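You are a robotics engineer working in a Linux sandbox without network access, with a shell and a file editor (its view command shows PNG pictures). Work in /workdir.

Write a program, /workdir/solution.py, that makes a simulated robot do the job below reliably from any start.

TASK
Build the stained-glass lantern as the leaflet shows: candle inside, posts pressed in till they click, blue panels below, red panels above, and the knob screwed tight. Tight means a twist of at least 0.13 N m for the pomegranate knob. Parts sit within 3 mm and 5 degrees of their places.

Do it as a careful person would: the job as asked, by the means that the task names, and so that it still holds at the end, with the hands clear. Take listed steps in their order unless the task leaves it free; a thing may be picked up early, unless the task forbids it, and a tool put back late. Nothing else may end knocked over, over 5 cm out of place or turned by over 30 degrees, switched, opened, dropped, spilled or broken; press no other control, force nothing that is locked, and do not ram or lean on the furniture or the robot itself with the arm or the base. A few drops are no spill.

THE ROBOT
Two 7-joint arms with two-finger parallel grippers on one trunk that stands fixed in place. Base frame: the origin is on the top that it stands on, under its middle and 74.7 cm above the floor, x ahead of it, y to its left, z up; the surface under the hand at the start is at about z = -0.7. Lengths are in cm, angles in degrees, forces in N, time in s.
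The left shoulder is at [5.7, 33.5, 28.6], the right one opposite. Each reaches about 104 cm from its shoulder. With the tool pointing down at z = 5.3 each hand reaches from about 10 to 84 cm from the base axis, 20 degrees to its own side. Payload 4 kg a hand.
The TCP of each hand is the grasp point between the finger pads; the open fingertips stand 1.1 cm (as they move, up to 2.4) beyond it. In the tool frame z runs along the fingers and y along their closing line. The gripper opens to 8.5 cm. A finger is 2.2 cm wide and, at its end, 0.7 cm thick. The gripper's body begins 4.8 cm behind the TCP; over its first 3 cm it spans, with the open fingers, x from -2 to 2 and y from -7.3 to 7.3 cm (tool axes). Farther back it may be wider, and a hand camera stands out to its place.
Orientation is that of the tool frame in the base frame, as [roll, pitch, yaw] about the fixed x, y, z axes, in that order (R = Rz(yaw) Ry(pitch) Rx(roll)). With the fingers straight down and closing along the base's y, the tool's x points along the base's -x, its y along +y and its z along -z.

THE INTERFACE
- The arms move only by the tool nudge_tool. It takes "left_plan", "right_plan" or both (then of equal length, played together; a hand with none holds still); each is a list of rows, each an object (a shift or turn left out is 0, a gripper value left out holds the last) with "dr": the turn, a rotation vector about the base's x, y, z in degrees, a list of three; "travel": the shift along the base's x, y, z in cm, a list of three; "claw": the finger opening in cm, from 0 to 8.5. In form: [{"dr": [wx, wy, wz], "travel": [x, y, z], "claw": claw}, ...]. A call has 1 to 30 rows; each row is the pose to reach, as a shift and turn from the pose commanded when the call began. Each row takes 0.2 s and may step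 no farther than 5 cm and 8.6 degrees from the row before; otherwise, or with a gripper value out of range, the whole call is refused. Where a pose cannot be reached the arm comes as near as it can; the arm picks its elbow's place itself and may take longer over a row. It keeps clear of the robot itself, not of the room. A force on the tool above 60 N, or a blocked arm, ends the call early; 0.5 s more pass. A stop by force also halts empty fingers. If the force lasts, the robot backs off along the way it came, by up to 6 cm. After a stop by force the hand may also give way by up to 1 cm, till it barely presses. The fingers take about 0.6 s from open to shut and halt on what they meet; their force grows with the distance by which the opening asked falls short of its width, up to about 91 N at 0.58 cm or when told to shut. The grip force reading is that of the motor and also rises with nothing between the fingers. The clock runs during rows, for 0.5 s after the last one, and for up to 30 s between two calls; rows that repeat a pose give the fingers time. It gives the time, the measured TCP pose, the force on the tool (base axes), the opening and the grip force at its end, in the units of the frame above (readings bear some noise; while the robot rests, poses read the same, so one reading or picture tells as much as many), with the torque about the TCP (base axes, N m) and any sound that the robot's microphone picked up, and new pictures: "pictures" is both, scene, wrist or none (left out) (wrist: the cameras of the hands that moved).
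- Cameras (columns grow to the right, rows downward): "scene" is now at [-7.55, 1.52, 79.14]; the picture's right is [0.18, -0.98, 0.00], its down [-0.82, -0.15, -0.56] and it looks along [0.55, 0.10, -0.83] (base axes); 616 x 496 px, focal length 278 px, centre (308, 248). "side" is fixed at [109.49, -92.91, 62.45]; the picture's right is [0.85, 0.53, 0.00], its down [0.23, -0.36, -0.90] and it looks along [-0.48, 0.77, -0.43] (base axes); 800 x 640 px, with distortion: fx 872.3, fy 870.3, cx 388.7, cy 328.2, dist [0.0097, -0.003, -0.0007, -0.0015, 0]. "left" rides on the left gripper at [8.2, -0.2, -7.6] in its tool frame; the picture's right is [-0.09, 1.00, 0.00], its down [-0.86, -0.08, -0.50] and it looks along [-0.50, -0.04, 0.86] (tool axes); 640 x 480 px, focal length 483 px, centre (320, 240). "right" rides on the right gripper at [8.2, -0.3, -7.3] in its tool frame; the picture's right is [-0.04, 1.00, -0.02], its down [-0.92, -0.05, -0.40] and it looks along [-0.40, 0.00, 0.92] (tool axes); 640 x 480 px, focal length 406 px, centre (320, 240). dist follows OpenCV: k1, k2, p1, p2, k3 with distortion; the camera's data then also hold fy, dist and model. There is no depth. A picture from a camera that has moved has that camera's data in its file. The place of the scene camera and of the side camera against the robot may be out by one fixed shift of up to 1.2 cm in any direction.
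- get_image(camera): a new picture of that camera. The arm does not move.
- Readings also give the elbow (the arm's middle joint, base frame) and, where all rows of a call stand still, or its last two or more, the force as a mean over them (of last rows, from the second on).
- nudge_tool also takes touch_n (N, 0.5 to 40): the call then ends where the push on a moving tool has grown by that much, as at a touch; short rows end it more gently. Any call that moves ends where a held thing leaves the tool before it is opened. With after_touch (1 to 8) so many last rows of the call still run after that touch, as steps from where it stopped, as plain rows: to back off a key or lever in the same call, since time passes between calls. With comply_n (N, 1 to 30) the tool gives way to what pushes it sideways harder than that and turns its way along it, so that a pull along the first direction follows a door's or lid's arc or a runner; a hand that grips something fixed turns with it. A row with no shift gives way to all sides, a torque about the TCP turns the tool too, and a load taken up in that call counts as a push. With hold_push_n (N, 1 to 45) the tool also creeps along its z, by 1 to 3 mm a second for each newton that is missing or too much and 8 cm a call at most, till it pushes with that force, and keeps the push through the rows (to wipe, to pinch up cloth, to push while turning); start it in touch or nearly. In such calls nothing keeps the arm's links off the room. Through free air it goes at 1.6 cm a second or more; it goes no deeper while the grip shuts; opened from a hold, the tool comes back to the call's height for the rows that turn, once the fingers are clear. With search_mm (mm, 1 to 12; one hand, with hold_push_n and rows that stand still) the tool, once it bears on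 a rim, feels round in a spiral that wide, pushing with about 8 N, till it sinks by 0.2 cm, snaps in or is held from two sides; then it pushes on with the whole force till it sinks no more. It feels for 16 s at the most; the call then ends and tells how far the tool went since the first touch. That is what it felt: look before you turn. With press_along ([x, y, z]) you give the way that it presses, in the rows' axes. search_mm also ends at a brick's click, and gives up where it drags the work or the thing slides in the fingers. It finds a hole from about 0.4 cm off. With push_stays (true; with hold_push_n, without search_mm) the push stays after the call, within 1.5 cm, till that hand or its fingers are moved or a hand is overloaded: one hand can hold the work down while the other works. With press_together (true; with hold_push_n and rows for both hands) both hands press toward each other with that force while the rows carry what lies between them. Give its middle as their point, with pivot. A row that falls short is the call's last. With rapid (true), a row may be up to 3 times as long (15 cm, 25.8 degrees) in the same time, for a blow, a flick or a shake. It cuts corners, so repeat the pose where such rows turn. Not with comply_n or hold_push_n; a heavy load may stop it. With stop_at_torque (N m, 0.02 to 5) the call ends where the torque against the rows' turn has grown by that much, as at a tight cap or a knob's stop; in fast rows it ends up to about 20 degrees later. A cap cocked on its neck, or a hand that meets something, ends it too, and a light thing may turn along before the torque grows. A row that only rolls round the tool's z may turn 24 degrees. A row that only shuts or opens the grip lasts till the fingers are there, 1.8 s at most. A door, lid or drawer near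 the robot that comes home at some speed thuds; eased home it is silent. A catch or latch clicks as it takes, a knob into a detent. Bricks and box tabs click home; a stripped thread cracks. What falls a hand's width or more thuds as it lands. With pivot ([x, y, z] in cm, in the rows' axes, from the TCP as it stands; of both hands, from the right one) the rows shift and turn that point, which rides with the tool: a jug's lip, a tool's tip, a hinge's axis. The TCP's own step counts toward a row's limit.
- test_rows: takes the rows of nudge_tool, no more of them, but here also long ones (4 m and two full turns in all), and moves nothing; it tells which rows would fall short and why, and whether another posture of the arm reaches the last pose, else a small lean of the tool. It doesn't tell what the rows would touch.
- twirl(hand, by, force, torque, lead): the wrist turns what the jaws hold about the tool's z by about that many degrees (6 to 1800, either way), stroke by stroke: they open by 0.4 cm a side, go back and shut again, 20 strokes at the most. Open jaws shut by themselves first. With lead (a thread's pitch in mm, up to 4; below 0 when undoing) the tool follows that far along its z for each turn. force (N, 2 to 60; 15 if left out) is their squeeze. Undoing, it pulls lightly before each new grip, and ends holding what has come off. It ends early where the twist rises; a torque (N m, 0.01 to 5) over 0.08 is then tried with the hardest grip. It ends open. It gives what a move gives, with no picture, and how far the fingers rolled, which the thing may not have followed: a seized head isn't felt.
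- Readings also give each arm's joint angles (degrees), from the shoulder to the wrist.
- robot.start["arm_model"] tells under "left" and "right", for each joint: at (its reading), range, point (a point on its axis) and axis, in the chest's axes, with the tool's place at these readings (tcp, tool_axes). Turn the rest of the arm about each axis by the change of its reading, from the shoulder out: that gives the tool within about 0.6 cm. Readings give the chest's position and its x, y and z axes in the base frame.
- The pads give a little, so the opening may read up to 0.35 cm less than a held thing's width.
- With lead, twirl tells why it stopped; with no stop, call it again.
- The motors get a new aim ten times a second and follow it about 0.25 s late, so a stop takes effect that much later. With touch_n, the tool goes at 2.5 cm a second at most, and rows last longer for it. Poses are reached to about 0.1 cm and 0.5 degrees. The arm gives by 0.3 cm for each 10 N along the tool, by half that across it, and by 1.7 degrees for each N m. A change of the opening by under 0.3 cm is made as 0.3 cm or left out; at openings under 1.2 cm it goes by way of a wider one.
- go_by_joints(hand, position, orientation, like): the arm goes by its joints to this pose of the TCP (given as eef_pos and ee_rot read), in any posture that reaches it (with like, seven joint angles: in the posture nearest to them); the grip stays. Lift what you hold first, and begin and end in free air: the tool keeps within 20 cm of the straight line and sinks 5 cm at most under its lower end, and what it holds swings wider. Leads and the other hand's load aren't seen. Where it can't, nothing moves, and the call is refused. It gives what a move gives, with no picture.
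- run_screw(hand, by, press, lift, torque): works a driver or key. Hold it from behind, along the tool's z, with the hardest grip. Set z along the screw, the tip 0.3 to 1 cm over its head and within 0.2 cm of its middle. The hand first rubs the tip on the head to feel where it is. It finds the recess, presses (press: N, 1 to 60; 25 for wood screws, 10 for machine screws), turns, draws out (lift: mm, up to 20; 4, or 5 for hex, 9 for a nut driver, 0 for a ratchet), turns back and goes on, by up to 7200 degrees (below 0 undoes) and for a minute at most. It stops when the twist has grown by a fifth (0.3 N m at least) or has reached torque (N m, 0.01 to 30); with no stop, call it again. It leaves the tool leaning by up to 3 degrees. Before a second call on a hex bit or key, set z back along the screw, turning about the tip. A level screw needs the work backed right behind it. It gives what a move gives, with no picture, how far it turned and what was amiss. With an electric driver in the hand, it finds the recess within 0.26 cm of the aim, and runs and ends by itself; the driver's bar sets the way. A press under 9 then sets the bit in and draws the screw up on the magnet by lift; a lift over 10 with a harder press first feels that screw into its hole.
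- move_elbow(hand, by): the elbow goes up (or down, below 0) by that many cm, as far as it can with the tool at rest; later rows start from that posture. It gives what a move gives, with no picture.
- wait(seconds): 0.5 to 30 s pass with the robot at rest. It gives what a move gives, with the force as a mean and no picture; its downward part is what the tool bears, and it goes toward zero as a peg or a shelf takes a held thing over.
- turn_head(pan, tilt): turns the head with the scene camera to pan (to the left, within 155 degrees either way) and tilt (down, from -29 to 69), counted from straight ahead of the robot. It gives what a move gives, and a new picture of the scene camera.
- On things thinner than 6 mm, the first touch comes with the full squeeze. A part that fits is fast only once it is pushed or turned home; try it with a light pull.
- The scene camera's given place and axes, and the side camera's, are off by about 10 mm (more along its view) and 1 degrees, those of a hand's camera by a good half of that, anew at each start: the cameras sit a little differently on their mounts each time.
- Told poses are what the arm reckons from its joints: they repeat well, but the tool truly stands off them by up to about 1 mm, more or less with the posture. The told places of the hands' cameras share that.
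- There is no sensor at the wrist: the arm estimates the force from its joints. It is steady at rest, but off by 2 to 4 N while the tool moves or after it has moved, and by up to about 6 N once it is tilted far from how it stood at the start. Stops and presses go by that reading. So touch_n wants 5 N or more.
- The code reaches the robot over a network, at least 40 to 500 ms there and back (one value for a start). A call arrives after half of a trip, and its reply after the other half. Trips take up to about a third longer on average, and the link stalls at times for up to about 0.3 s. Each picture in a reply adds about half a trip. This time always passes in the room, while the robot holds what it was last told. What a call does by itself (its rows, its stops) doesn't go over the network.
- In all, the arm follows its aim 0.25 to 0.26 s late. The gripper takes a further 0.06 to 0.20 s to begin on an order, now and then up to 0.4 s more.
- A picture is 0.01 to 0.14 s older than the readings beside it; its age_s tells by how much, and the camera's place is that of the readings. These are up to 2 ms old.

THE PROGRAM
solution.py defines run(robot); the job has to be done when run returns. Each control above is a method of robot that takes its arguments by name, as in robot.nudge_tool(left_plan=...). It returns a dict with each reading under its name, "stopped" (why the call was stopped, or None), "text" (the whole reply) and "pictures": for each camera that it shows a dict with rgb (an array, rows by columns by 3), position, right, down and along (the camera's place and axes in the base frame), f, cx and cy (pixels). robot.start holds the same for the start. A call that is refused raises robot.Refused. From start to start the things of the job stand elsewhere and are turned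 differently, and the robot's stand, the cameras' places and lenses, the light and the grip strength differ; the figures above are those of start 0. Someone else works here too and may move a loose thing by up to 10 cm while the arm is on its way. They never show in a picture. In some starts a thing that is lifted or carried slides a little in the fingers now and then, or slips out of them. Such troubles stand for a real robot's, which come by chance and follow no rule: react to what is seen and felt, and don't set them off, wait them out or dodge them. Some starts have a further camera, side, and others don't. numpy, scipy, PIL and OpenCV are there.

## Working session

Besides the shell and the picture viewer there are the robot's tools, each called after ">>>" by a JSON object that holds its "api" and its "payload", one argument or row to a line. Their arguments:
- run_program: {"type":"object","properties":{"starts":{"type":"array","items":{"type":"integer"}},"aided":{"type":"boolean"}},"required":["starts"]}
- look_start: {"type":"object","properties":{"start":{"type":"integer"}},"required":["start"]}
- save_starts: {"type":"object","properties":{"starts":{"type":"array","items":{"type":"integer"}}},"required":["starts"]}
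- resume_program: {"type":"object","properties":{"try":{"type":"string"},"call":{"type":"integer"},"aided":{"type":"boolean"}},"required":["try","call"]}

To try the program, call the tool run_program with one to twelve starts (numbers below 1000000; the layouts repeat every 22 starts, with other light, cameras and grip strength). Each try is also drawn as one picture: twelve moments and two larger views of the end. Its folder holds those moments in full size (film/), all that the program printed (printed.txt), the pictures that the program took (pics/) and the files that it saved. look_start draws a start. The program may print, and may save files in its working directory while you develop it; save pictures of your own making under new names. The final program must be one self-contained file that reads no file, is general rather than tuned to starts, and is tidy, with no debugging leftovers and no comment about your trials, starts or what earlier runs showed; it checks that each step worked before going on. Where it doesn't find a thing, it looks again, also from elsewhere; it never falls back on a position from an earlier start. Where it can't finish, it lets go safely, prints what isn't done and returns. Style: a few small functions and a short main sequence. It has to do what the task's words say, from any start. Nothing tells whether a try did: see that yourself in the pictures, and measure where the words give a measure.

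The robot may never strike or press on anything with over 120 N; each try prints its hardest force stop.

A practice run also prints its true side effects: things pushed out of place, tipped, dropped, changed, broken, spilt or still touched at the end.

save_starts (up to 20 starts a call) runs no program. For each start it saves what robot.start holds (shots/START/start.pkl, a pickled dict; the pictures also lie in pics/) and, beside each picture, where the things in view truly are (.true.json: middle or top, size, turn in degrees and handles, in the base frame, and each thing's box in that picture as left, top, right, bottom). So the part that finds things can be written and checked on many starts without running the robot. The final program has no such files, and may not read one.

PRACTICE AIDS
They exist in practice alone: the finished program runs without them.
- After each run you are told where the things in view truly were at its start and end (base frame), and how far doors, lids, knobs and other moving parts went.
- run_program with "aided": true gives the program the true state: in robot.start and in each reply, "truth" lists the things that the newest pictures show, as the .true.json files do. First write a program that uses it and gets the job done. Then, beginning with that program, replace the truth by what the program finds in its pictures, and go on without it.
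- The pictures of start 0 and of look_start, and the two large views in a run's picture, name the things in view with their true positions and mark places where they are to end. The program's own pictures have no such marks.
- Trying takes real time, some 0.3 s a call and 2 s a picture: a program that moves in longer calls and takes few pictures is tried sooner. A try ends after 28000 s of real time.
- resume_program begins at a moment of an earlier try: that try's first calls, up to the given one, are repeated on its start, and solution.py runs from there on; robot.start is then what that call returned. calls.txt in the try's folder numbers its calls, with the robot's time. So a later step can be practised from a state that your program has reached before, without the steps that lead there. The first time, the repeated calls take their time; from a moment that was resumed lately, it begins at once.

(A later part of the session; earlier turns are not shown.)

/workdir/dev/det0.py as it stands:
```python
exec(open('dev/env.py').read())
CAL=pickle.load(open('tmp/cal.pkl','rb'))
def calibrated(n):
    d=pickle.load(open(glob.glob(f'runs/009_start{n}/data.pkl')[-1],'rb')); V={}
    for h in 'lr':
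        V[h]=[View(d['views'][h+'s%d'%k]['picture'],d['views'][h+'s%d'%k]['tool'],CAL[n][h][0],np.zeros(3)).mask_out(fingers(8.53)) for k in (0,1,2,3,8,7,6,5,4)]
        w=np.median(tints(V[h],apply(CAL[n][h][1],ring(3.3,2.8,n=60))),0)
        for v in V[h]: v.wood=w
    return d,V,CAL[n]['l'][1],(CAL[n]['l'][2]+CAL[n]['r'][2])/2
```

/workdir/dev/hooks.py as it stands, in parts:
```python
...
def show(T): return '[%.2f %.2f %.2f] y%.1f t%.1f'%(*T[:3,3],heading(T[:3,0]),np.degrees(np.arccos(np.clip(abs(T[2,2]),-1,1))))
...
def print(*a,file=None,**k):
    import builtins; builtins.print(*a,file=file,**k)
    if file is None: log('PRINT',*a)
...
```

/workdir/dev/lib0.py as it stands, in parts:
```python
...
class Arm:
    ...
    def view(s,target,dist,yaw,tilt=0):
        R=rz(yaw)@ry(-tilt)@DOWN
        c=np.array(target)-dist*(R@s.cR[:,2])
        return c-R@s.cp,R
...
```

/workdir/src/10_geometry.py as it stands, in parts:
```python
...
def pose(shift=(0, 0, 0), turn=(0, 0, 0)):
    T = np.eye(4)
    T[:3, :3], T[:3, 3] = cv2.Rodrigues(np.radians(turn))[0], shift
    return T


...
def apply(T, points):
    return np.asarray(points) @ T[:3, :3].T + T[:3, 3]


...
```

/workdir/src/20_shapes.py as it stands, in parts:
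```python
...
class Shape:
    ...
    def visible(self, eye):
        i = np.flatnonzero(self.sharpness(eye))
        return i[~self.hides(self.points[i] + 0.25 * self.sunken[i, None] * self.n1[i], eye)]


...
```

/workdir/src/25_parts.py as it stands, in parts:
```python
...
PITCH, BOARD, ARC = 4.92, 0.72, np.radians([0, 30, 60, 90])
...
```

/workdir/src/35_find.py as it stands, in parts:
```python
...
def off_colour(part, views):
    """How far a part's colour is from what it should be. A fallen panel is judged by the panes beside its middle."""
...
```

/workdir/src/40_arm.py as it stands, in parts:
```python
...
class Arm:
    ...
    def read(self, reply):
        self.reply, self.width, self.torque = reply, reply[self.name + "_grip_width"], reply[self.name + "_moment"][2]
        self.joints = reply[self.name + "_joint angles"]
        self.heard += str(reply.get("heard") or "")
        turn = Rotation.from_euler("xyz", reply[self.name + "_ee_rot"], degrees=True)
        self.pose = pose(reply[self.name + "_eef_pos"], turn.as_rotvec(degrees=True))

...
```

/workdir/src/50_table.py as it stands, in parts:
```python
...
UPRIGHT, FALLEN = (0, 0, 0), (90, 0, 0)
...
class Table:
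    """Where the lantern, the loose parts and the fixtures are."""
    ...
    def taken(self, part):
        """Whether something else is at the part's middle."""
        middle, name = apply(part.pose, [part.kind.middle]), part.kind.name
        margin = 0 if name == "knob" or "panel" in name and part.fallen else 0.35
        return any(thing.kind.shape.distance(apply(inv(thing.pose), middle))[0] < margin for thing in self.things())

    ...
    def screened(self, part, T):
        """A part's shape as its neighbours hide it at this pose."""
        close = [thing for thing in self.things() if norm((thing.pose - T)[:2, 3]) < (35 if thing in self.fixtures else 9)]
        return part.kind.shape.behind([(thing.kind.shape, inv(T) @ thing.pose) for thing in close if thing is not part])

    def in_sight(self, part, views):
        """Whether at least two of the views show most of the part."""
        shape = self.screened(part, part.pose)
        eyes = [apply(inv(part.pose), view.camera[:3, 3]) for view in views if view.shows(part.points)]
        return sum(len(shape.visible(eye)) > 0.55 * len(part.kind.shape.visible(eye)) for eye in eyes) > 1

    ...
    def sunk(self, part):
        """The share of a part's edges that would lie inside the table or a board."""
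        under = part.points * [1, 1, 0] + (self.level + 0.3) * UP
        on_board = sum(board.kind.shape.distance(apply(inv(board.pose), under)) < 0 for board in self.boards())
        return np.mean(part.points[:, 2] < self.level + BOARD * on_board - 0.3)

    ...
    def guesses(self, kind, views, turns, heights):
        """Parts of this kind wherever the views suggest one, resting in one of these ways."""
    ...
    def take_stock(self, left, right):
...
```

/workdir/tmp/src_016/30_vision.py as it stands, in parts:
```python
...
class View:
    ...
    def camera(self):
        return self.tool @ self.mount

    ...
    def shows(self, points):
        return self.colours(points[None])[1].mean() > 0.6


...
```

```bash
cd /workdir && cat src/60_plan.py src/70_job.py
```

```text
# ---------------------------------------------------------------- planning a move

HOVER = 1.5  # how far above its seat's mouth a part is lined up
REACH = 60  # the greatest remoteness at which the lantern can be built
BACK = pose(-5 * UP)  # from a grasp to where its approach begins


@dataclass
class Hold:
    """An arm holding a part that is at this pose, and how awkward that is."""
    arm: Arm
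    grasp: Grasp
    pose: np.ndarray
    cost: float = 0.0

    @property
    def tool(self):
        return self.pose @ self.grasp.pose


@dataclass
class Plan:
    """Where a part is taken and where it is put, and on the way perhaps given and taken over."""
    start: Hold
    goal: Hold
    seated: bool = False
    meeting: tuple = ()
    sliding: bool = False


def strain(arm, T, hand, heights):
    """How awkward a tool pose is; infinite where it is out of reach or the hand would touch something."""
    if not (arm.reaches(T) and arm.reaches(T @ BACK)) or heights.gap(heights.close, points := apply(T, hand)) < 0.02:
        return np.inf
    cramped = heights.gap(heights.roomy, points) < 0.02
    return (arm.angles(T)[2] / 100) ** 2 + cramped + sum(not arm.reaches(raised(T, h), 1) for h in (0, 15))


def remoteness(arms, T):
    """How far a place is from the shoulders. The left arm's parts allow its hand to lean, so it reaches farther."""
    return max(norm((T[:3, 3] - arm.shoulder)[:2]) - 10 * (arm.name == "left") for arm in arms)


class Planner:
    """Finds the next move for one part."""

    def __init__(self, arms, table, part):
        self.arms, self.table, self.part, self.kind, self.heights = arms, table, part, part.kind, table.heights(part)
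        self.ways = [Hold(arm, grasp, part.pose, grasp.cost + 2 * i)
                     for i, arm in enumerate(arms) for grasp in self.kind.grasps]
        self.picks = self.holds(self.ways, [part.pose])
        if not self.picks and self.kind.name == "rail":  # a rail also turns to meet pads that come a little askew
            self.picks = self.holds(self.ways, [raised(part.pose, 0.25) @ pose(turn=(a, 0, 0)) for a in (10, -10)])
        self.takers = [way for way in self.ways if self.picks and self.kind.name in RIGHT_PARTS
                       and way.grasp.opening > way.grasp.width + 1]

    def holds(self, ways, poses, turns=()):
        """Those of the ways that can hold the part at one of the poses, the easiest first."""
        found = []
        for way in ways:
            options = [(P, strain(way.arm, P @ way.grasp.pose, way.grasp.hand, self.heights) + 3 * i / len(poses))
                       for i, T in enumerate(poses) for P in T @ (turns or self.kind.turns) if (P @ way.grasp.pose)[2, 2] < -0.5]
            T, cost = min(options, key=last, default=(None, np.inf))
            found.append(Hold(way.arm, way.grasp, T, way.cost + cost))
        return sorted((hold for hold in found if hold.cost < np.inf), key=lambda hold: hold.cost)

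    def carries(self, start, goal, seated=False):
        held, height = Thing(self.kind, inv(start.grasp.pose)), HOVER + seated * (self.kind.entry + HOVER)
        return start.arm.route(start.tool, raised(goal.tool, height), self.heights, start.grasp.width, held)

    def seat_holds(self, ways):
        """Holds at the free seat that is farthest away. The knob has to be held along its axis."""
        seats = self.table.free_seats(self.kind) or [self.table.base @ T for T in self.kind.seats]
        seat = max(seats, key=lambda T: norm(T[:3, 3] - self.ways[0].arm.shoulder))
        return self.holds([way for way in ways if self.kind.name != "knob" or way.grasp.pose[2, 2] < -0.999], [seat])

    def to_seat(self):
        if self.kind.name == "base":
            return self.to_building_site()
        for goal in self.seat_holds(self.picks):
            start = next(pick for pick in self.picks if pick.arm is goal.arm and pick.grasp is goal.grasp)
            if self.carries(start, goal, True):
                return Plan(start, goal, seated=True)

    def to_building_site(self):
        """Takes the base to where both arms can work on it."""
        yaw = heading(self.part.pose[:3, 0])
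        places = self.table.free_places(self.part, yaws=yaw + np.array([0, 12, -12, 24, -24]), step=2)
        places = [T for T in places if remoteness(self.arms, T) < REACH - 2]
        return self.to_table(places[:40])

    def to_table(self, places):
        for start in self.picks:
            for goal in self.holds([start], places):
                if self.carries(start, goal):
                    return Plan(start, goal)

    def meeting(self, giver, taker):
        """Two holds in the air, with each hand leaning to its own side and well clear of the other."""
        giver_hand = cKDTree(apply(giver.grasp.pose, giver.grasp.hand))
        for turn in self.kind.turns:
            G = turn @ taker.grasp.pose
            if giver_hand.query(apply(G, taker.grasp.hand), distance_upper_bound=2)[0].min() > 1.2:
                axes = [(0, -hold.arm.side, -1) for hold in (giver, taker)], [giver.grasp.pose[:3, 2], G[:3, 2]]
                R = pose(turn=Rotation.align_vectors(*axes)[0].as_rotvec(degrees=True))
                for T in (yawed(yaw, (44, 0, 32)) @ R for yaw in (0, -25, 25)):
                    pair = Hold(giver.arm, giver.grasp, T), Hold(taker.arm, taker.grasp, T @ turn)
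                    if all(strain(hold.arm, hold.tool, hold.grasp.hand, self.heights) < 2 for hold in pair):
                        return pair

    def by_other_hand(self, goals, seated):
        """The other hand takes the part over and brings it to one of these goals."""
        for start, goal in sorted(product(self.picks, goals), key=lambda pair: pair[0].cost + pair[1].cost):
            square = abs(start.grasp.pose[:3, 2] @ goal.grasp.pose[:3, 2]) < 0.5
            if start.arm is not goal.arm and square and (pair := self.meeting(start, goal)):
                if self.carries(start, pair[0]) and self.carries(pair[1], goal, seated):
                    return Plan(start, goal, seated, pair)

    def to_seat_by_other_hand(self):
        return self.by_other_hand(self.seat_holds(self.takers), True)

    def to_better_place(self):
        """Stands the part where it can be taken for its seat; failing that, lays it down in the open."""
        ways = self.seat_holds(self.ways)[:3] if self.picks and self.kind.name != "post" else []
        places = [T for T in self.table.free_places(self.part) if self.holds(ways, [T])][:60]
        return self.to_table(places) or self.by_other_hand(self.holds(self.takers, places[:12]), False) or self.lay_down()

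    def lay_down(self):
        """Lays the part down with its top toward the robot."""
        return self.to_table(self.table.free_places(self.part, FALLEN, (-120, -90, -60))[:60])

    def slid(self, direction):
        """The poses that a fallen panel goes through when it is slid along, up to where it would bump into something."""
        T, up = self.part.pose, np.sign(self.part.pose[2, 1])
        face = self.table.size * np.array(list(product(np.linspace(-4.1, 4.1, 30), [-0.235 * up], np.linspace(-3.1, 3.1, 24))))
        for _ in range(20):
            T = pose(0.5 * unit(direction * [1, 1, 0])) @ T
            if self.heights.gap(self.heights.close, apply(T, face)) < -0.35:
                return
            height, normal = self.heights.bed(apply(T, face))
            T = placed(pose(turn=swing(up * T[:3, 1], normal)) @ T, (*T[:2, 3], height + 0.24))
            yield T

    def slide(self):
        """Slides a fallen panel with the fingertips to the nearest place around which it can be taken."""
        P = self.part.pose
        if "panel" not in self.kind.name or not self.part.fallen:
            return None
        tips = [yawed(heading(P[:3, 0]) + a, P[:3, 3] + (fingertip(1.5) + 0.6) * UP) @ DOWN for a in (90, -90)]
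        starts = self.holds([Hold(arm, Grasp(inv(P) @ T, 1.5, 1.5, 0), P) for arm, T in product(self.arms, tips)], [P], [np.eye(4)])
        ways, options = [way for way in self.ways if way.grasp.cost < 5], []
        for direction in np.r_[P[:3, ::2].T, -P[:3, ::2].T]:
            good = [(i, T) for i, T in enumerate(self.slid(direction)) if self.holds(ways, [T])]
            options += [middle for first, middle, third in zip(good, good[1:], good[2:]) if third[0] - first[0] == 2]
        for (_, T), start in product(sorted(options, key=itemgetter(0)), starts):
            if self.holds([start], [placed(P, T[:3, 3])], [np.eye(4)]):
                return Plan(start, Hold(start.arm, start.grasp, T), sliding=True)

    def out_of_the_way(self):
        return self.to_table(self.table.free_places(self.part)[:60]) or self.lay_down() or self.slide()


# ---------------------------------------------------------------- the job

SEARCH = np.vstack([np.zeros((2, 3)), ring(0.12, 0, n=4), rect(0.13, 0.13, 0), ring(0.28, 0, n=4)])
PUSHES = {"candle": (15, 28, 40), "post": (18, 28, 40, 40), "frame": (15, 28), "roof": (15, 28), "knob": ()}
LEAD = 0.125  # the pitch of the knob's thread
TIGHT = 0.2  # N m that must be felt on the knob; this leaves room for the reading's error


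class Builder:
    """Both arms at work."""

    def __init__(self, robot):
        self.robot, self.arms = robot, [Arm(robot, "left"), Arm(robot, "right")]
        for arm in self.arms:
            arm.unwind()
        (left, right), bases, sizes = zip(*map(calibrate, self.arms))
        self.table = Table(placed(bases[0], np.mean(bases, 0)[:3, 3]), np.mean(sizes), self.arms)
        self.table.take_stock(left, right)
        self.spot, self.shifts = self.table.base, cycle((5, 0, -3))

    def nearest_first(self, T):
        return sorted(self.arms, key=lambda arm: norm(T[:3, 3] - arm.shoulder))

    def park(self, but=None):
        for arm in self.arms:
            if arm is not but and not arm.held and not near(arm.pose, arm.home, 1, 5):
                arm.travel(arm.home, self.table.heights())

    def go(self, arm, T, claw=None):
        self.park(but=arm)
        arm.travel(T, self.table.heights(), claw)

    # looking

    def views_from(self, arm, choices):
        """One picture for each list of tool poses, from the first of them that the hand can take."""
        views, heights = [], self.table.heights()
        for poses in choices:
            for T in poses:
                clear = strain(arm, T @ pose(UP), hand_points(8.5), heights) < np.inf
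                if clear and arm.route(arm.pose, T, heights, 8.5, None):
                    self.go(arm, T, 8.5)
                    views.append(arm.look())
                    break
        return views

    def close_views(self, hold):
        """Pictures from both sides of a hold."""
        ways = list(product(((7, 0), (4.5, 0), (2, 0), (2, -15), (0, -25), (-2, -15)), (8, 12, 16)))
        return self.views_from(hold.arm, [[hold.tool @ pose((0, side * y, -back), (side * roll, 0, 0))
                                           for (y, roll), back in ways] for side in (1, -1)])

    def inspect(self, part, hold):
        poses = [pose(d) @ part.pose for d in NUDGES + [BOARD * UP, -BOARD * UP]]
        if part.kind.name == "rail":
            poses += [T @ pose(turn=FALLEN) for T in poses]
        elif part.fallen:
            poses += [part.pose @ pose(d * UP, (a, 0, 0)) for d, a in product((-1.2, -0.6, 0, 0.6, 1.2), (-12, 0, 12))]
        seen, score = self.table.refit(part, self.close_views(hold), poses, (8, 6, 4, 3, 2, 2))
        if score < 0.36:
            self.table.loose.remove(part)
            raise Trouble(f"the {part.kind.name} is not where it was")
        part.pose = seen.pose

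    def sight(self, arm, T):
        """Sees, from two places near T, how the part sits in the hand and where the lantern stands."""
        held, views = arm.held, [arm.look_from(pose(aside) @ T) for aside in ((0.7, 0.8, 1.5), (0, 0, 0))]
        still, shape = copy(views[-1]), joined([(held.kind.shape, held.pose)])
        still.image = np.mean([view.image for view in views], 0)
        spread = (0, 0, .02, 0, 0, 0) if "panel" in held.kind.name else (.03, .003, .03, .05, .15, .05)
        fits = [fit(shape, raised(still.tool, -d), [still], spread) for d in (0, .25, .5, .75, 1, -.25)]
        held.pose = inv(still.tool) @ max(fits, key=last)[0] @ held.pose
        hidden = fingers(arm.width) + [apply(held.pose, piece) for piece in held.kind.shape.pieces]
        if not self.table.refit_lantern([view.mask_out(hidden) for view in views]):
            raise Trouble("the lantern is not where it was")

    def check_seat(self, part, hold, short):
        """Sees that a part which was let go is in its place. Short is how far above it the hand felt it stop."""
        T, score = fit(self.table.screened(part, part.pose), part.pose, self.close_views(hold), (.03, .03, .3, .5, .5, .3))
        proud = (Thing(part.kind, T).points - part.points)[:, 2].max()
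        if score < 0.3 or proud > (0.28 if short > 0.28 else 0.5):
            raise Trouble(f"the {part.kind.name} does not sit in its place")
        self.table.built.append(Thing(part.kind, inv(self.table.base) @ part.pose))

    def look_again(self):
        """Looks from all round at the place of a mishap and at that half of the table; if need be, at the other half."""
        arms = self.nearest_first(self.spot)
        overhead = [arms[0].over(z * UP, 180 + twist) for z, twist in product((30, 36, 42), (0, 60, -60))]
        around = self.views_from(arms[0], [pose((*self.spot[:2, 3], 0), lean) @ overhead for lean in ring(18, 0, n=6)])
        for arm in arms:
            self.park()
            arm.unwind()
            self.table.review(survey(arm, next(self.shifts)) + around)
            if all(self.table.missing(kind) <= 0 for kind in self.table.to_do()):
                break
        if len(self.table.built) == 1 and remoteness(self.arms, self.table.base) > REACH + 1:
            self.table.loose.append(Thing(self.table.built.pop().kind, self.table.base))

    # handling

    def grasp(self, hold, part):
        """Closes in and grips. To hold a panel by its edges, the fingertips have to bear on what it lies on."""
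        arm, grasp, kind = hold.arm, hold.grasp, part.kind
        by_edges = grasp.width > 6
        arm.move(hold.tool @ pose(0.45 * by_edges * UP), 0.3 if by_edges else 0.5, touch_n=7)
        if (inv(hold.tool) @ arm.pose)[2, 3] < -0.25 or not near(arm.pose, hold.tool, 0.7, 2):
            raise Trouble(f"the hand met something on its way to the {kind.name}")
        if by_edges:
            arm.grip(grasp.width - 0.15)
        arm.grip(0)
        if abs(arm.width - grasp.width) > 0.3 or arm.reply[arm.name + "_gripper_force"] < 10:
            raise Trouble(f"the hand missed the {kind.name}")
        # The pads centre and square the part; along and across them it stays as it was.
        shift, turn = change(grasp.pose, inv(placed(hold.pose, part.pose[:3, 3])) @ arm.pose)
        closing = np.outer(grasp.pose[:3, 1], grasp.pose[:3, 1])
        T = placed(pose(turn=closing @ turn) @ grasp.pose, grasp.pose[:3, 3] + shift - closing @ shift)
        arm.held = Thing(kind, inv(T))

    def pick(self, part, hold):
        self.go(hold.arm, hold.tool @ BACK, hold.grasp.opening)
        self.grasp(hold, part)
        self.table.loose.remove(part)
        hold.arm.move(raised(hold.arm.pose, 2.5), 0.9)

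    def release(self, hold):
        hold.arm.held = None
        hold.arm.grip(hold.grasp.opening)
        hold.arm.move(hold.arm.pose @ BACK, 1.5)

    def hand_over(self, giver, taker):
        kind, afar = giver.arm.held.kind, taker.tool @ pose(-15 * UP)
        self.go(giver.arm, giver.pose @ inv(giver.arm.held.pose))
        self.go(taker.arm, afar, 8.5)
        views = [taker.arm.look_from(afar @ pose((0, y, 0))) for y in (4, -4)]
        shape = kind.shape.behind([(Shape(fingers(giver.arm.width)), inv(taker.pose) @ giver.arm.pose)])
        taker.pose = max((fit(shape, raised(taker.pose, -d), views, (.2, .2, .2, 1, 1, 1)) for d in (0, 0.5)), key=last)[0]
        taker.arm.move(afar, claw=taker.grasp.opening)
        self.grasp(taker, Thing(kind, taker.pose))
        self.release(giver)
        giver.arm.move(giver.arm.pose @ BACK @ BACK)

    def set_down(self, part, hold):
        T = hold.pose @ inv(hold.arm.held.pose)
        self.go(hold.arm, raised(T, 2))
        hold.arm.lower(T, 2)
        self.release(hold)
        self.table.loose.insert(0, Thing(part.kind, hold.pose, part.redness))

    def slide(self, part, start, goal):
        arm = start.arm
        self.go(arm, raised(start.tool, 2), start.grasp.opening)
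        arm.lower(raised(start.tool, -0.5), 2.5)
        arm.move(pose((goal.pose - start.pose)[:3, 3] * [1, 1, 0]) @ arm.pose, 0.25, hold_push_n=6)
        arm.move(arm.pose @ BACK, 1.5)
        part.pose = goal.pose

    def press(self, arm, T):
        """Pushes the held part toward T with growing force till it is home; gives the height left."""
        name = arm.held.kind.name
        for force in PUSHES.get(name, (12,)):
            if "snap" in arm.heard or name != "post" and (arm.pose - T)[2, 3] < 0.15:
                break
            arm.move(raised(arm.pose, -3.4), 0.15, touch_n=force)
        return (arm.pose - T)[2, 3]

    def insert(self, hold):
        """Lowers the part into its seat, trying a little to the side where it meets a rim; gives the height left."""
        arm, kind, seat = hold.arm, hold.arm.held.kind, inv(self.table.base) @ hold.pose
        inside = min(1.2, kind.entry - 0.35)

        def tool(aside=(0, 0, 0)):
            return hold.pose @ pose(aside) @ inv(arm.held.pose)

        self.go(arm, raised(tool(), kind.entry + 2 * HOVER))
        arm.heard = ""
        for aside in SEARCH:
            self.sight(arm, raised(tool(), kind.entry + HOVER))
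            hold.pose = self.table.base @ seat
            arm.move(raised(tool(aside), kind.entry + 0.7))
            short = arm.lower(tool(aside), kind.entry + 0.7)
            if short < inside or kind.name == "candle":  # the candle may be tight from its seat's very mouth
                short = self.press(arm, tool(aside))
            if short < inside and (kind.name != "post" or "snap" in arm.heard):
                return short
            arm.move(raised(tool(aside), kind.entry + HOVER), 1)
        raise Trouble(f"the {kind.name} would not go in")

    def tighten(self, arm):
        """Gives the knob a slow last twist while holding the lantern down; returns the torque that it bore."""
        arm.grip(0)
        arm.follow([arm.pose @ yawed(a) for a in np.linspace(0, 12, 30)], stop_at_torque=TIGHT + 0.06, hold_push_n=10)
        loaded = arm.torque
        arm.grip(4)
        return loaded - arm.torque

    def screw_knob(self, hold, short):
        """Runs the knob down its thread, setting the hand back on its axis after each turn."""
        arm, T = hold.arm, hold.pose @ inv(hold.arm.held.pose)
        arm.held = None
        for _ in range(12):
            arm.read(self.robot.twirl(hand=arm.name, by=360, force=15, lead=10 * LEAD, torque=0.15))
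            short, stopped = max(0, short - LEAD * arm.reply["fingers rolled"] / 360), arm.reply["stopped"]
            arm.move(raised(T, short), 1)
            if stopped and self.tighten(arm) > TIGHT:
                return short
        raise Trouble("the knob did not come tight")

    def seat(self, kind, hold):
        short = self.insert(hold)
        if kind.name == "knob":
            short = self.screw_knob(hold, short)
        self.release(hold)
        self.check_seat(Thing(kind, hold.pose), hold, short)

    def carry_out(self, part, plan):
        """Follows a plan. After a mishap empty hands draw back, and a part that is still held is put back."""
        if plan.sliding:
            return self.slide(part, plan.start, plan.goal)
        try:
            self.pick(part, plan.start)
            if plan.meeting:
                self.hand_over(*plan.meeting)
            if plan.seated:
                self.seat(part.kind, plan.goal)
            else:
                self.set_down(part, plan.goal)
        except Trouble:
            self.spot = plan.start.arm.pose
            holds = {hold.arm: hold for hold in (plan.goal, plan.start)}.values()
            for hold in sorted(holds, key=lambda hold: bool(hold.arm.held)):
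                if hold.arm.held:
                    self.set_down(part, hold)
                else:
                    self.release(hold)
            raise

    def let_go(self):
        """Lowers whatever is still held onto what is under it."""
        for arm in self.arms:
            if arm.held:
                arm.held = None
                arm.move(raised(arm.pose, self.table.level - arm.pose[2, 3]), 0.5, touch_n=6)
                arm.grip(min(arm.width + 1.5, 8.5))
                arm.move(arm.pose @ BACK, 1.5)

    def next_move(self, parts):
        """A part and a plan: to seat one of these parts, to move one to a better place, or to clear one's neighbour."""
        planner = cache(lambda part: Planner(self.nearest_first(part.pose), self.table, part))
        methods = Planner.to_seat, Planner.to_seat_by_other_hand, Planner.to_better_place, Planner.slide
        for method, part in chain(product(methods, parts), zip(cycle([Planner.out_of_the_way]), self.table.neighbours(parts))):
            if plan := method(planner(part)):
                return part, plan
        for part in parts:  # they may have been seen wrongly
            self.spot = part.pose
            self.table.loose.remove(part)
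        raise Trouble(f"no {self.table.to_do()[0].name} is found where a hand can take it")

    def advance(self, kind):
        """Makes one move toward seating a part of this kind."""
        parts = [part for part in self.table.loose if part.kind is kind]
        if kind.name == "base" and parts and remoteness(self.arms, parts[0].pose) < REACH:
            return self.table.build_on(parts[0])
        part, plan = self.next_move(parts)
        for arm in self.arms:
            if abs(arm.joints[2]) > 50:  # the upper arm winds itself up little by little
                arm.unwind()
        self.spot = part.pose
        self.inspect(part, plan.start)
        self.carry_out(*self.next_move([part] if part in parts else parts))

    def build(self):
        mishaps, unsure = 0, False
        for _ in range(60):
            try:
                if unsure:
                    self.look_again()
                if not self.table.to_do() or mishaps > 10:
                    break
                self.advance(self.table.to_do()[0])
                unsure = False
            except (Trouble, self.robot.Refused) as trouble:
                print("Looking again:", trouble)
                mishaps, unsure = mishaps + 1, mishaps < 10
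                self.let_go()


def run(robot):
    builder = None
    try:
        builder = Builder(robot)
        builder.build()
        builder.park()
    except (Trouble, robot.Refused) as trouble:
        print("Stopped:", trouble)
    undone = [kind.name for kind in builder.table.to_do()] if builder else STEPS
    print("Not done: " + ", ".join(undone) if undone else "The lantern is built.")
```

```bash
cd /workdir && cat dev/hooks.py dev/ed.py dev/env.py dev/rev.py dev/det5.py dev/mock.py tmp/r.py
```

```text
# ================= development hooks (not part of the final program)
import pickle, time, os, traceback
np.set_printoptions(precision=2,suppress=True,linewidth=200)
_LOG=open('log.txt','w'); _T0=time.time(); _N=[0]
def log(*a): print('%3d %4.0f'%(_N[0],time.time()-_T0),*a,file=_LOG,flush=True)
def show(T): return '[%.2f %.2f %.2f] y%.1f t%.1f'%(*T[:3,3],heading(T[:3,0]),np.degrees(np.arccos(np.clip(abs(T[2,2]),-1,1))))
def dshow(A,B): s,t=change(A,B); return 'd%s r%s'%(s,t.round(1))
class _Robot:
    def __init__(s,r): s.r=r; s.start=r.start; s.Refused=r.Refused
    def __getattr__(s,k):
        def f(**kw):
            try: out=getattr(s.r,k)(**kw)
            except s.r.Refused as e: log('REFUSED',k,e); raise
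            _N[0]+=1
            if k=='get_image':
                p=out['pictures'][kw['camera']]; cv2.imwrite('v%03d.jpg'%_N[0],p['rgb'][:,:,::-1],[1,96]); s.truth=out.get('truth')
            else:
                h=kw.get('hand') or ('left' if 'left_plan' in kw else 'right'); o={a:b for a,b in kw.items() if 'plan' not in a}
                if o or out['stopped'] or out.get('heard') or 'reach' in out['text'] or len(kw.get(h+'_plan',[]))==2:
                    extra=[l for l in out['text'].split('\n') if not l.startswith(('left_','right_','left joints','right joints','chest','head ','time_s'))]
                    log('   ',h[0],k if k!='nudge_tool' else '',o,out[h+'_eef_pos'],'F',out[h+'_wrist_force'],'w',out[h+'_grip_width'],out[h+'_gripper_force'],' / '.join(extra).replace('the force on the tool changed by as much as was asked; the commanded pose now lies on the row\'s line, as far along as the tool got','touch').replace(' (left hand)','').replace(' (right hand)','')[:330])
            return out
        return f
_look=Arm.look
def _l(self):
    v=_look(self); v.n=_N[0]; pickle.dump(dict(tool=v.tool,mount=v.mount,wood=v.wood,focal=v.focal,centre=v.centre,width=self.width,held=self.held and (self.held.kind.name,self.held.pose),truth=self.robot.truth),open('v%03d.pkl'%v.n,'wb'))
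    if self.held and self.robot.truth:
        k=self.held.kind; P=v.tool@self.held.pose; V=np.vstack(k.shape.pieces); c=apply(P,(V.max(0)+V.min(0))/2)
        x=min(self.robot.truth,key=lambda x:norm(x['centre']-c))
        if norm(x['centre']-c)<3: log('     true in hand',(x['centre']-c)@P[:3,:3],'tilt',x['tilt'])
    return v
Arm.look=_l
def overlay(view,items,tag):
    z=2; im=cv2.resize((255*(view.image[:,:,::-1].clip(0,255)/255)**.7).astype('u1'),None,fx=z,fy=z,interpolation=cv2.INTER_CUBIC)
    for (shape,T),col in zip(items,[(0,255,0),(255,255,0),(0,0,255)]*9):
        M=inv(view.camera)@T
        for u in view.pixels(M,shape.points[shape.visible(inv(M)[:3,3])]):
            if abs(u).max()<1e4: cv2.circle(im,tuple(np.round((u+.5)*z-.5).astype(int)),1,col,-1)
    cv2.imwrite('o%03d_%s.jpg'%(view.n,tag.replace(' ','')),im)
_FITS=[]; _fit=fit
def fit(shape,T,views,*a,**k):
    r=_fit(shape,T,views,*a,**k); _FITS.append((shape,T,views,*r)); del _FITS[:-200]; return r
def report(tag):
    groups={}
    for f in _FITS: groups.setdefault(len(f[0].points),[]).append(f)
    per={}
    for g in groups.values():
        b=max(g,key=last); log('  fit',tag,'%.2f'%b[4],dshow(np.eye(4),inv(g[0][1])@b[3]),np.array(sorted(x[4] for x in g)[-2:-5:-1]) if len(g)>1 else '')
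        for v in b[2]: per.setdefault(v.n,[v,[]])[1].append((b[0],b[3])); per[v.n][0]=v
    for v,items in per.values(): overlay(v,items,tag)
    _FITS.clear()
def wrap(cls,name,before=None,after=None):
    if not hasattr(cls,name): return
    f=getattr(cls,name)
    def g(*a,**k):
        if before: before(*a,**k)
        try: r=f(*a,**k)
        except Trouble as e:
            log('  TROUBLE in',name,e)
            if after and 0<len(_FITS)<150: report(name)
            raise
        if after: after(r,*a,**k)
        return r
    setattr(cls,name,g)
for _n in ('inspect','sight','check_seat','hand_over'): wrap(Builder,_n,lambda *a,**k:_FITS.clear(),lambda r,*a,_n=_n,**k:report(_n))
def _plan(b,part,p):
    log('  plan',p.start.arm.name,part.kind.name,('SEAT' if p.seated else 'SLIDE' if p.sliding else 'RELAY')+' HANDOVER'*bool(p.meeting),'grasp',show(p.start.grasp.pose),'open %.1f'%p.start.grasp.opening,'from',show(p.start.pose),'to',show(p.goal.pose))
wrap(Builder,'carry_out',_plan)
wrap(Builder,'tighten',None,lambda r,*a:log('  TORQUE %.2f'%r))
def _upd(r,t,views,*a,**k):
    log('  review',[v.n for v in views],'missing',{n:t.missing(k) for n,k in t.kinds.items() if t.missing(k)>0},'base',show(t.base),[(x.kind.name,show(x.pose)) for x in t.loose if x not in t._old] if t._old else '')
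wrap(Table,'review',lambda t,*a,**k:setattr(t,'_old',list(t.loose)),_upd)
_lower=Arm.lower
def _low(a,T,h,*x,**k):
    r=_lower(a,T,h,*x,**k); log('   left',(a.pose-T)[:3,3],'of %.1f'%h); return r
Arm.lower=_low
def print(*a,file=None,**k):
    import builtins; builtins.print(*a,file=file,**k)
    if file is None: log('PRINT',*a)
def state(b):
    t=b.table; P=lambda L:[(x.kind.name,x.pose,x.redness) for x in L]
    return dict(base=t.base,size=t.size,level=t.level,built=P(t.built),loose=P(t.loose),fixtures=P(t.fixtures),n=_N[0],
        arms=[{k:v for k,v in vars(a).items() if k not in ('robot','reply','held')} for a in b.arms])
def _inst(b,name,*a): pickle.dump(state(b),open('s%03d.pkl'%_N[0],'wb')); log('ADVANCE',name.name,*[np.round(a.joints).astype(int) for a in b.arms])
wrap(Builder,'advance',_inst)
wrap(Builder,'__init__',None,lambda r,b,*a:log('stock',len(b.table.loose),len(b.table.fixtures),'base',show(b.table.base),'size %.3f'%state(b)['size']))
def restore(b,robot,s):
    b.robot=robot; b.arms=[]
    for d in s['arms']:
        a=Arm.__new__(Arm); vars(a).update(d); a.robot=robot; a.held=None; a.read(robot.start); b.arms.append(a)
    t=b.table=Table(s['base'],s['size'],[]); t.level=s['level']
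    for k in ('built','loose','fixtures'): setattr(t,k,[Thing(t.kinds[n],*T) for n,*T in s[k]])
    _N[0]=s['n']; b.spot,b.shifts=t.base,cycle((5,0,-3))
def resumed(b): b.build(); b.park(); print('to do',[k.name for k in b.table.to_do()])
_run=run
def run(robot):
    cv2.setNumThreads(1)
    robot=_Robot(robot)
    try:
        if 'RESUME' in globals():
            b=Builder.__new__(Builder); s=pickle.load(open(RESUME,'rb'))
            if 'left_eef_pos' not in robot.start: robot.start=robot.r.wait(seconds=.5); s['n']+=1
            restore(b,robot,s); resumed(b)
        else: _run(robot)
    except Exception: print(traceback.format_exc()[-400:])
    print('calls',_N[0],'wall %.0f'%(time.time()-_T0))
def sub(f,a,b,n=1):
    s=open(f).read(); assert a in s,(f,a); open(f,'w').write(s.replace(a,b) if n==0 else s.replace(a,b,n))
def between(f,a,b,new):
    s=open(f).read(); i=s.index(a); j=s.index(b,i) if b else len(s); open(f,'w').write(s[:i]+new+s[j:])
import sys,glob,pickle,time,os
sys.path[:0]=['/workdir']
from tools_montage import montage
for _f in sorted(glob.glob('/workdir/src/[0-9]*.py')): exec(compile(open(_f).read(),_f,'exec'))
np.set_printoptions(precision=3,suppress=True,linewidth=160)
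def canvas(view,z=2,gain=1.3):
    im=(255*(view.image[:,:,::-1].clip(0,255)/255)**(1/gain)).astype('u1')
    return cv2.resize(im,None,fx=z,fy=z,interpolation=cv2.INTER_CUBIC)
def draw(view,shape,T,im=None,z=2,col=(0,255,0),M=None):
    if im is None: im=canvas(view,z)
    if M is None: M=inv(view.camera)@T
    for u in view.pixels(M,shape.points[shape.visible(inv(M)[:3,3])]):
        u=np.round((u+.5)*z-.5).astype(int)
        if abs(u).max()<1e4: cv2.circle(im,tuple(u),1 if z>2 else 0,col,-1)
    return im
def crop(view,shape,T,size=600,margin=12):
    u=view.pixels(inv(view.camera)@T,shape.points); u=u.clip([0,0],[640,480]); c=(u.max(0)+u.min(0))/2; h=(u.max(0)-u.min(0)).max()/2+margin
    z=size/(2*h); im=draw(view,shape,T,z=z); im=cv2.copyMakeBorder(im,size,size,size,size,0)
    x,y=((c-h)*z).astype(int)+size
    return im[y:y+size,x:x+size]
def oldview(f,fix,w=8.53):
    p=pickle.load(open(f,'rb')); tool=np.eye(4); tool[:3,:3]=p['R']; tool[:3,3]=p['p']
    return View(p,tool,inv(tool)@camera_pose(p)@fix,w)
def show(T): return '[%.2f %.2f %.2f] yaw %.1f tilt %.1f'%(*T[:3,3],heading(T[:3,0]),np.degrees(np.arccos(np.clip(T[2,2],-1,1))))

def load(run,n,masked=True):
    d=pickle.load(open(f'/workdir/runs/{run}/v{n:03d}.pkl','rb')); rgb=cv2.imread(f'/workdir/runs/{run}/v{n:03d}.jpg')[:,:,::-1]
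    v=View(dict(rgb=rgb,f=d['focal'],cx=d['centre'][0]+.5,cy=d['centre'][1]+.5),d['tool'],d['mount'],d.get('wood',np.zeros(3))); v.truth=d['truth']; v.width=d['width']; v.d=d; v.n=n
    return v.mask_out(fingers(d['width'])) if masked else v
def dshow(A,B): s,t=change(A,B); return 'd%s r%s'%(s.round(3),t.round(2))
def table_of(run,n):
    s=pickle.load(open(f'/workdir/runs/{run}/s{n:03d}.pkl','rb')); t=Table(s['base'],s['size'],[]); t.level=s['level']
    for k in ('built','loose','fixtures'): setattr(t,k,[Thing(t.kinds[n],*T) for n,*T in s[k]])
    t.s=s; return t
# rev.py run state views... : replays Table.review on saved views
import sys; sys.path.insert(0,"dev")
from env import *
R=sys.argv[1]; t=table_of(R,int(sys.argv[2])); _j=Table.refit; L=[]
def j(t,g,v):
    o=_j(t,g,v); L.append(o); return o
Table.refit=j
for rng in sys.argv[3:]:
    a,b=map(int,rng.split('-')); V=[load(R,n) for n in range(a,b+1) if os.path.exists(f'runs/{R}/v{n:03d}.pkl')]
    old=list(t.loose); L.clear(); t0=time.time(); t.review(V); print(rng,'%.0fs'%(time.time()-t0),len(L),'missing',{n:t.missing(k) for n,k in t.kinds.items() if t.missing(k)>0},'built',len(t.built))
    print('  gone',[(p.kind.name,p.pose[:2,3].round()) for p in old if p not in t.loose])
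    for p,s in L:
        if p in t.loose: print('  new',p.kind.name,show(p.pose),'%.2f'%s)
    for p,s in sorted([x for x in L if not t.taken(x[0])],key=last)[-3:]: print('  not',p.kind.name,show(p.pose),'%.2f'%s)
pickle.dump([(p.kind.name,p.pose,p.redness) for p in t.loose],open('tmp/rev.pkl','wb'))
pickle.dump([(p.kind.name,p.pose,p.redness) for p in t.fixtures],open('tmp/revf.pkl','wb')); print([show(b.pose) for b in t.boards()],show(t.base))
exec(open('dev/det0.py').read())
_j=Table.refit; L={}
def j(t,g,v):
    o=_j(t,g,v); L[o[0]]=o[1]; return o
Table.refit=j
for n in (list(CAL)[int(sys.argv[1])::2] if int(sys.argv[1])<2 else [int(sys.argv[1])]):
    d,V,B,s=calibrated(n); t=time.time(); tb=Table(B,s,[]); left,right=V['l'],V['r']
    tb.take_stock(left,right); t=time.time()-t
    bad=[]
    for x in d['truth'][1:]:
        e,p=min(((norm(x['centre'][:2]-p.pose[:2,3]),p) for p in tb.loose),key=lambda a:a[0])
        tilt=np.degrees(np.arccos(min(1,abs(p.pose[2,2]))))
        if e>.3 or not all(w in x['name'] for w in p.kind.name.split()) or abs(tilt-x['tilt'])>3 or abs(p.points[:,2].min()-x['foot_top_z'][0])>.25: bad.append((x['name'],x['tilt'],p.kind.name,'%.2f'%e,round(tilt),'%.2f'%(p.points[:,2].min()-x['foot_top_z'][0])))
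    bad+=[('FALSE',p.kind.name,show(p.pose),round(L[p],2)) for p in tb.loose[1:] if p.kind.name in RIGHT_PARTS and min(norm(x['centre'][:2]-p.pose[:2,3]) for x in d['truth'])>1]
    print(n,len(tb.loose),[f.pose[:2,3].round(1).tolist() for f in tb.fixtures],'%.0fs'%t,bad or '')
    pickle.dump((B,s,[(t.kind.name,t.pose) for t in tb.loose],[(t.kind.name,t.pose) for t in tb.fixtures]),open(f'tmp/stock{n}.pkl','wb'))
exec(open('dev/plan0.py').read().split('def simulate')[0])
OUT=[]
def follow(a,poses,claw=None,**o):
    for A,B in zip([a.pose]+poses,poses): assert near(A,B,5,8.6),'step'
    if not o and not all(a.reaches(T,-.6) for T in poses): OUT.append('!UNREACH'+show(poses[-1]))
    a.pose=poses[-1]; a.heard='snap'
    a.reply={**a.reply,a.name+'_gripper_force':50}
    if claw is not None: a.width=claw or a.want
    return True
fit=lambda shape,T,*a:(T,1)
Arm.unwind=lambda a:(OUT.append('U'),setattr(a,'pose',a.home),setattr(a,'joints',[0]*7))
Arm.follow=follow; Arm.look=lambda a:None
def lower(a,T,h): a.pose=T; return 0
Arm.lower=lower
def refit(t,p,views,*a,**k):
    if len(views)<2 and a: OUT.append('!VIEWS%d'%len(views))
    return p,1
Table.refit=refit
def sight(b,arm,T):
    for aside in ((0.7, 0.8, 1.5), (0, 0, 0)): arm.move(pose(aside) @ T)
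Builder.sight=sight; Builder.screw_knob=lambda *a:None
Builder.check_seat=lambda b,part,hold,short:(len(b.close_views(hold))<2 and OUT.append('!CHECK'),b.table.built.append(Thing(part.kind,inv(b.table.base)@part.pose)))
_g=Builder.grasp
def g(b,h,p): h.arm.want=h.grasp.width; _g(b,h,p)
Builder.grasp=g
_c=Builder.carry_out
def c(b,part,p):
    lean=np.degrees(np.arccos(-p.start.grasp.pose[2,2]))
    OUT.append(p.start.arm.name[0]+('H%s>%s'%(p.start.grasp.pose[:3,3].round(1),p.goal.grasp.pose[:3,3].round(1)) if p.meeting else '')+('%.0f'%lean if lean>1 else '') if p.seated else '%s(%s %s %s->%s)'%('HAND' if p.meeting else 'SLIDE' if p.sliding else 'relay',p.start.arm.name[0],part.kind.name,part.pose[:2,3].round(),p.goal.pose[:2,3].round())); _c(b,part,p)
Builder.carry_out=c
def simulate(b):
    t=b.table; OUT.clear()
    for a in b.arms: a.pose=a.home
    for i in range(30):
        todo=[k for k in map(t.kinds.get,STEPS) if t.free_seats(k)]
        if not todo: break
        try: b.advance(todo[0])
        except Trouble as e: OUT.append('FAIL %s %s'%(todo[0].name,e)); break
        except RuntimeError: break
    return ' '.join(OUT)
if __name__=='__main__':
    for n in sys.argv[1:]:
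        b,t=setup(int(n)); t0=time.time(); print(n,simulate(b),'%.0fs'%(time.time()-t0))
RESUME='/workdir/runs/016_start24/s231.pkl'
def resumed(b):
    t=b.table; _N[0]=241; t.loose=[p for p in t.loose if norm(p.pose[:2,3]-[46.6,-18])>1]; b.spot=b.arms[1].pose
    b.look_again(); b.build(); b.park(); print('to do',[k.name for k in b.table.to_do()])
```

```bash
cd /workdir && export OMP_NUM_THREADS=1 OPENBLAS_NUM_THREADS=1 && (python dev/det5.py 0 > tmp/d0.txt 2>&1 & python dev/det5.py 1 > tmp/d1.txt 2>&1; wait); cat tmp/d0.txt tmp/d1.txt
```

```text
23 21 [[30.3, -20.0], [54.4, 13.9], [52.1, -42.7]] 47s 
27 21 [[20.7, -3.7], [49.9, 23.5], [50.5, -35.9]] 57s 
32 21 [[23.0, 5.1], [54.5, 28.4], [59.8, -26.0]] 43s [('lantern roof', 6, 'roof', '0.51', 7, '0.21')]
36 21 [[24.2, 7.4], [54.5, 30.2], [60.8, -27.9]] 40s 
39 21 [[20.6, 8.1], [46.4, 28.9], [55.6, -27.6]] 37s 
43 21 [[21.8, -4.2], [57.9, 17.6], [52.6, -39.2]] 35s 
24 21 [[18.1, -1.9], [48.0, 30.1], [51.8, -24.6]] 57s 
28 21 [[26.5, -20.2], [53.6, 19.1], [57.0, -36.9]] 51s 
35 21 [[24.1, 7.0], [56.1, 31.7], [61.4, -27.0]] 44s 
38 21 [[18.2, -1.9], [44.4, 36.4], [52.6, -19.5]] 39s 
41 20 [[23.5, -4.8], [56.6, 11.6], [52.7, -44.3]] 42s [('cross rail', 0, 'blue panel', '7.95', 0, '0.11')]
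```

```bash
cd /workdir && export OMP_NUM_THREADS=1 OPENBLAS_NUM_THREADS=1 && cat dev/det0.py && cat > tmp/b.py <<'E'
exec(open('dev/det0.py').read())
_j=Table.refit; L=[]
def j(t,g,v):
    o=_j(t,g,v); L.append((g,*o,off_colour(o[0],v),t.sunk(o[0]))); return o
Table.refit=j
d,V,B,s=calibrated(41); tb=Table(B,s,[]); tb.take_stock(V['l'],V['r'])
for x in d['truth']:
    if 'rail' in x['name']:
        print(x['name'],x['centre'],x['tilt'],x.get('yaw'))
        for g,p,sc,oc,su in L:
            if p.kind.name=='rail' and norm(p.pose[:2,3]-x['centre'][:2])<1.5: print('   ',show(g.pose),show(p.pose),'%.2f %.2f %.2f'%(sc,oc,su),p in tb.loose,tb.in_sight(p,V['r']))
k=tb.kinds['rail']
G=tb.guesses(k,V['r'],[UPRIGHT,FALLEN],[0,BOARD])
for x in d['truth']:
    if 'rail' in x['name']:
        for g in G:
            if norm(g.pose[:2,3]-x['centre'][:2])<1.5:
                shape=tb.screened(g,g.pose); eyes=[apply(inv(g.pose), view.camera[:3, 3]) for view in V['r'] if view.shows(g.points)]
                print(show(g.pose),tb.taken(g),[round(len(shape.visible(eye))/len(k.shape.visible(eye)),2) for eye in eyes])
E
python tmp/b.py & python dev/mock.py 23 24 27 28 32 35 36 38 39 43 > tmp/m0.txt; wait; cat tmp/m0.txt
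```

```text
exec(open('dev/env.py').read())
CAL=pickle.load(open('tmp/cal.pkl','rb'))
def calibrated(n):
    d=pickle.load(open(glob.glob(f'runs/009_start{n}/data.pkl')[-1],'rb')); V={}
    for h in 'lr':
        V[h]=[View(d['views'][h+'s%d'%k]['picture'],d['views'][h+'s%d'%k]['tool'],CAL[n][h][0],np.zeros(3)).mask_out(fingers(8.53)) for k in (0,1,2,3,8,7,6,5,4)]
        w=np.median(tints(V[h],apply(CAL[n][h][1],ring(3.3,2.8,n=60))),0)
        for v in V[h]: v.wood=w
    return d,V,CAL[n]['l'][1],(CAL[n]['l'][2]+CAL[n]['r'][2])/2
cross rail [40.1, -33.7, 0.4] 0 100.0
    [40.22 -33.74 0.49] yaw 100.4 tilt 0.0 [40.19 -33.75 0.49] yaw 99.9 tilt 0.0 0.82 0.00 0.00 True True
    [40.22 -33.74 0.49] yaw 99.8 tilt 90.0 [40.19 -33.76 0.49] yaw 99.9 tilt 90.0 0.75 0.01 0.00 False True
cross rail [41.0, -57.6, 0.4] 0 -179.0
    [41.72 -57.59 0.49] yaw 0.0 tilt 0.0 [41.54 -58.02 -0.65] yaw 0.5 tilt 2.4 0.67 0.00 0.44 False False
    [41.72 -57.59 0.49] yaw 0.0 tilt 90.0 [41.55 -57.97 -0.51] yaw 0.3 tilt 90.5 0.65 0.00 0.42 False True
cross rail [25.6, -48.8, -0.4] 0 -44.0
    [25.67 -48.74 -0.25] yaw 135.2 tilt 0.0 [25.72 -48.90 -0.25] yaw 135.9 tilt 0.0 0.78 0.00 0.00 True True
    [25.82 -48.44 0.49] yaw 135.2 tilt 0.0 [25.72 -48.90 -0.25] yaw 135.9 tilt 0.0 0.78 0.00 0.00 False True
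    [25.82 -48.89 -0.25] yaw 138.1 tilt 90.0 [25.72 -48.90 -0.25] yaw 136.0 tilt 90.0 0.71 0.00 0.00 False True
    [26.12 -48.74 0.49] yaw 138.1 tilt 90.0 [25.73 -48.89 -0.25] yaw 135.9 tilt 90.0 0.71 0.00 0.00 False True
cross rail [38.1, -42.6, 0.4] 0 169.0
    [38.12 -42.59 0.49] yaw 170.0 tilt 0.0 [38.15 -42.65 0.49] yaw 168.6 tilt 0.0 0.79 0.01 0.00 True True
    [38.12 -42.59 0.49] yaw 168.8 tilt 90.0 [38.18 -42.67 0.55] yaw 168.7 tilt 95.0 0.73 0.01 0.00 False True
[40.22 -33.74 -0.25] yaw 100.4 tilt 0.0 True [0.07, 0.27, 0.26, 0.3, 0.31, 0.18, 0.09, 0.31]
[40.22 -33.74 0.49] yaw 100.4 tilt 0.0 True [0.77, 0.97, 0.97, 0.98, 0.74, 0.73, 0.98]
[40.22 -33.74 -0.25] yaw 99.8 tilt 90.0 True [0.09, 0.34, 0.32, 0.34, 0.36, 0.13, 0.14, 0.38]
[40.22 -33.74 0.49] yaw 99.8 tilt 90.0 True [0.67, 0.95, 0.96, 0.98, 0.73, 0.74, 0.99]
[41.87 -57.89 -0.25] yaw 0.0 tilt 0.0 True [0.65, 0.65]
[41.72 -57.59 0.49] yaw 0.0 tilt 0.0 False [1.0, 1.0]
[41.72 -57.89 -0.25] yaw 0.0 tilt 90.0 True [0.67, 0.68]
[41.72 -57.59 0.49] yaw 0.0 tilt 90.0 False [1.0, 1.0]
[25.67 -48.74 -0.25] yaw 135.2 tilt 0.0 True [0.97, 0.91, 0.97]
[25.82 -48.44 0.49] yaw 135.2 tilt 0.0 True [1.0, 0.98, 1.0]
[25.82 -48.89 -0.25] yaw 138.1 tilt 90.0 True [0.9, 0.9, 0.86]
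[26.12 -48.74 0.49] yaw 138.1 tilt 90.0 True [1.0, 1.0, 0.99]
[38.12 -42.74 -0.25] yaw 170.0 tilt 0.0 True [0.49, 0.23, 0.28, 0.14]
[38.12 -42.59 0.49] yaw 170.0 tilt 0.0 True [0.77, 0.81, 0.94, 0.91]
[38.27 -42.74 -0.25] yaw 168.8 tilt 90.0 True [0.47, 0.35, 0.2, 0.23]
[38.12 -42.59 0.49] yaw 168.8 tilt 90.0 True [0.73, 0.93, 0.98, 0.97]
23 U l30 l20 l20 l l r r r r r r rH[-3.2  2.1  0. ]>[-0.8  0.   2. ]90 rH[-3.2  2.1  0. ]>[0.8 0.  2. ]90 r r r r l10 l20 r 23s
24 U l l10 l l l r r r r r20 r r r r r r r l l l 22s
27 U l l10 l10 l10 l r r r r r r10 r relay(r rail [ 23. -35.]->[ 30. -40.]) r r r r r l10 l20 relay(l knob [42. 39.]->[42. 24.]) r 27s
28 U l30 l30 l10 l10 l r r r r r r r r r r r r l10 l20 r 21s
32 U l l l l l r r r r r r r relay(r rail [ 54. -15.]->[ 38. -24.]) r r r r r l l l 23s
35 U relay(l base [55.  3.]->[52.  0.]) l30 l10 l l l r r r r r r10 r r r r r r l l l 24s
36 U relay(l base [65.  4.]->[50. -2.]) l l10 l l l r r r r r r r r10 r r r r l l l 24s
38 U U relay(l base [54.  8.]->[42.  8.]) l l l l l r r r r r r r r r r r r l l l 27s
39 U l10 l l l l r r r r r l r rH[3.1 2.1 0. ]>[-1.5  0.   2. ]90 r r r r l l l 23s
43 U l l10 l l l r r r r r r r relay(r rail [ 20. -41.]->[ 34. -40.]) r r r r r l l10 l 23s
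```

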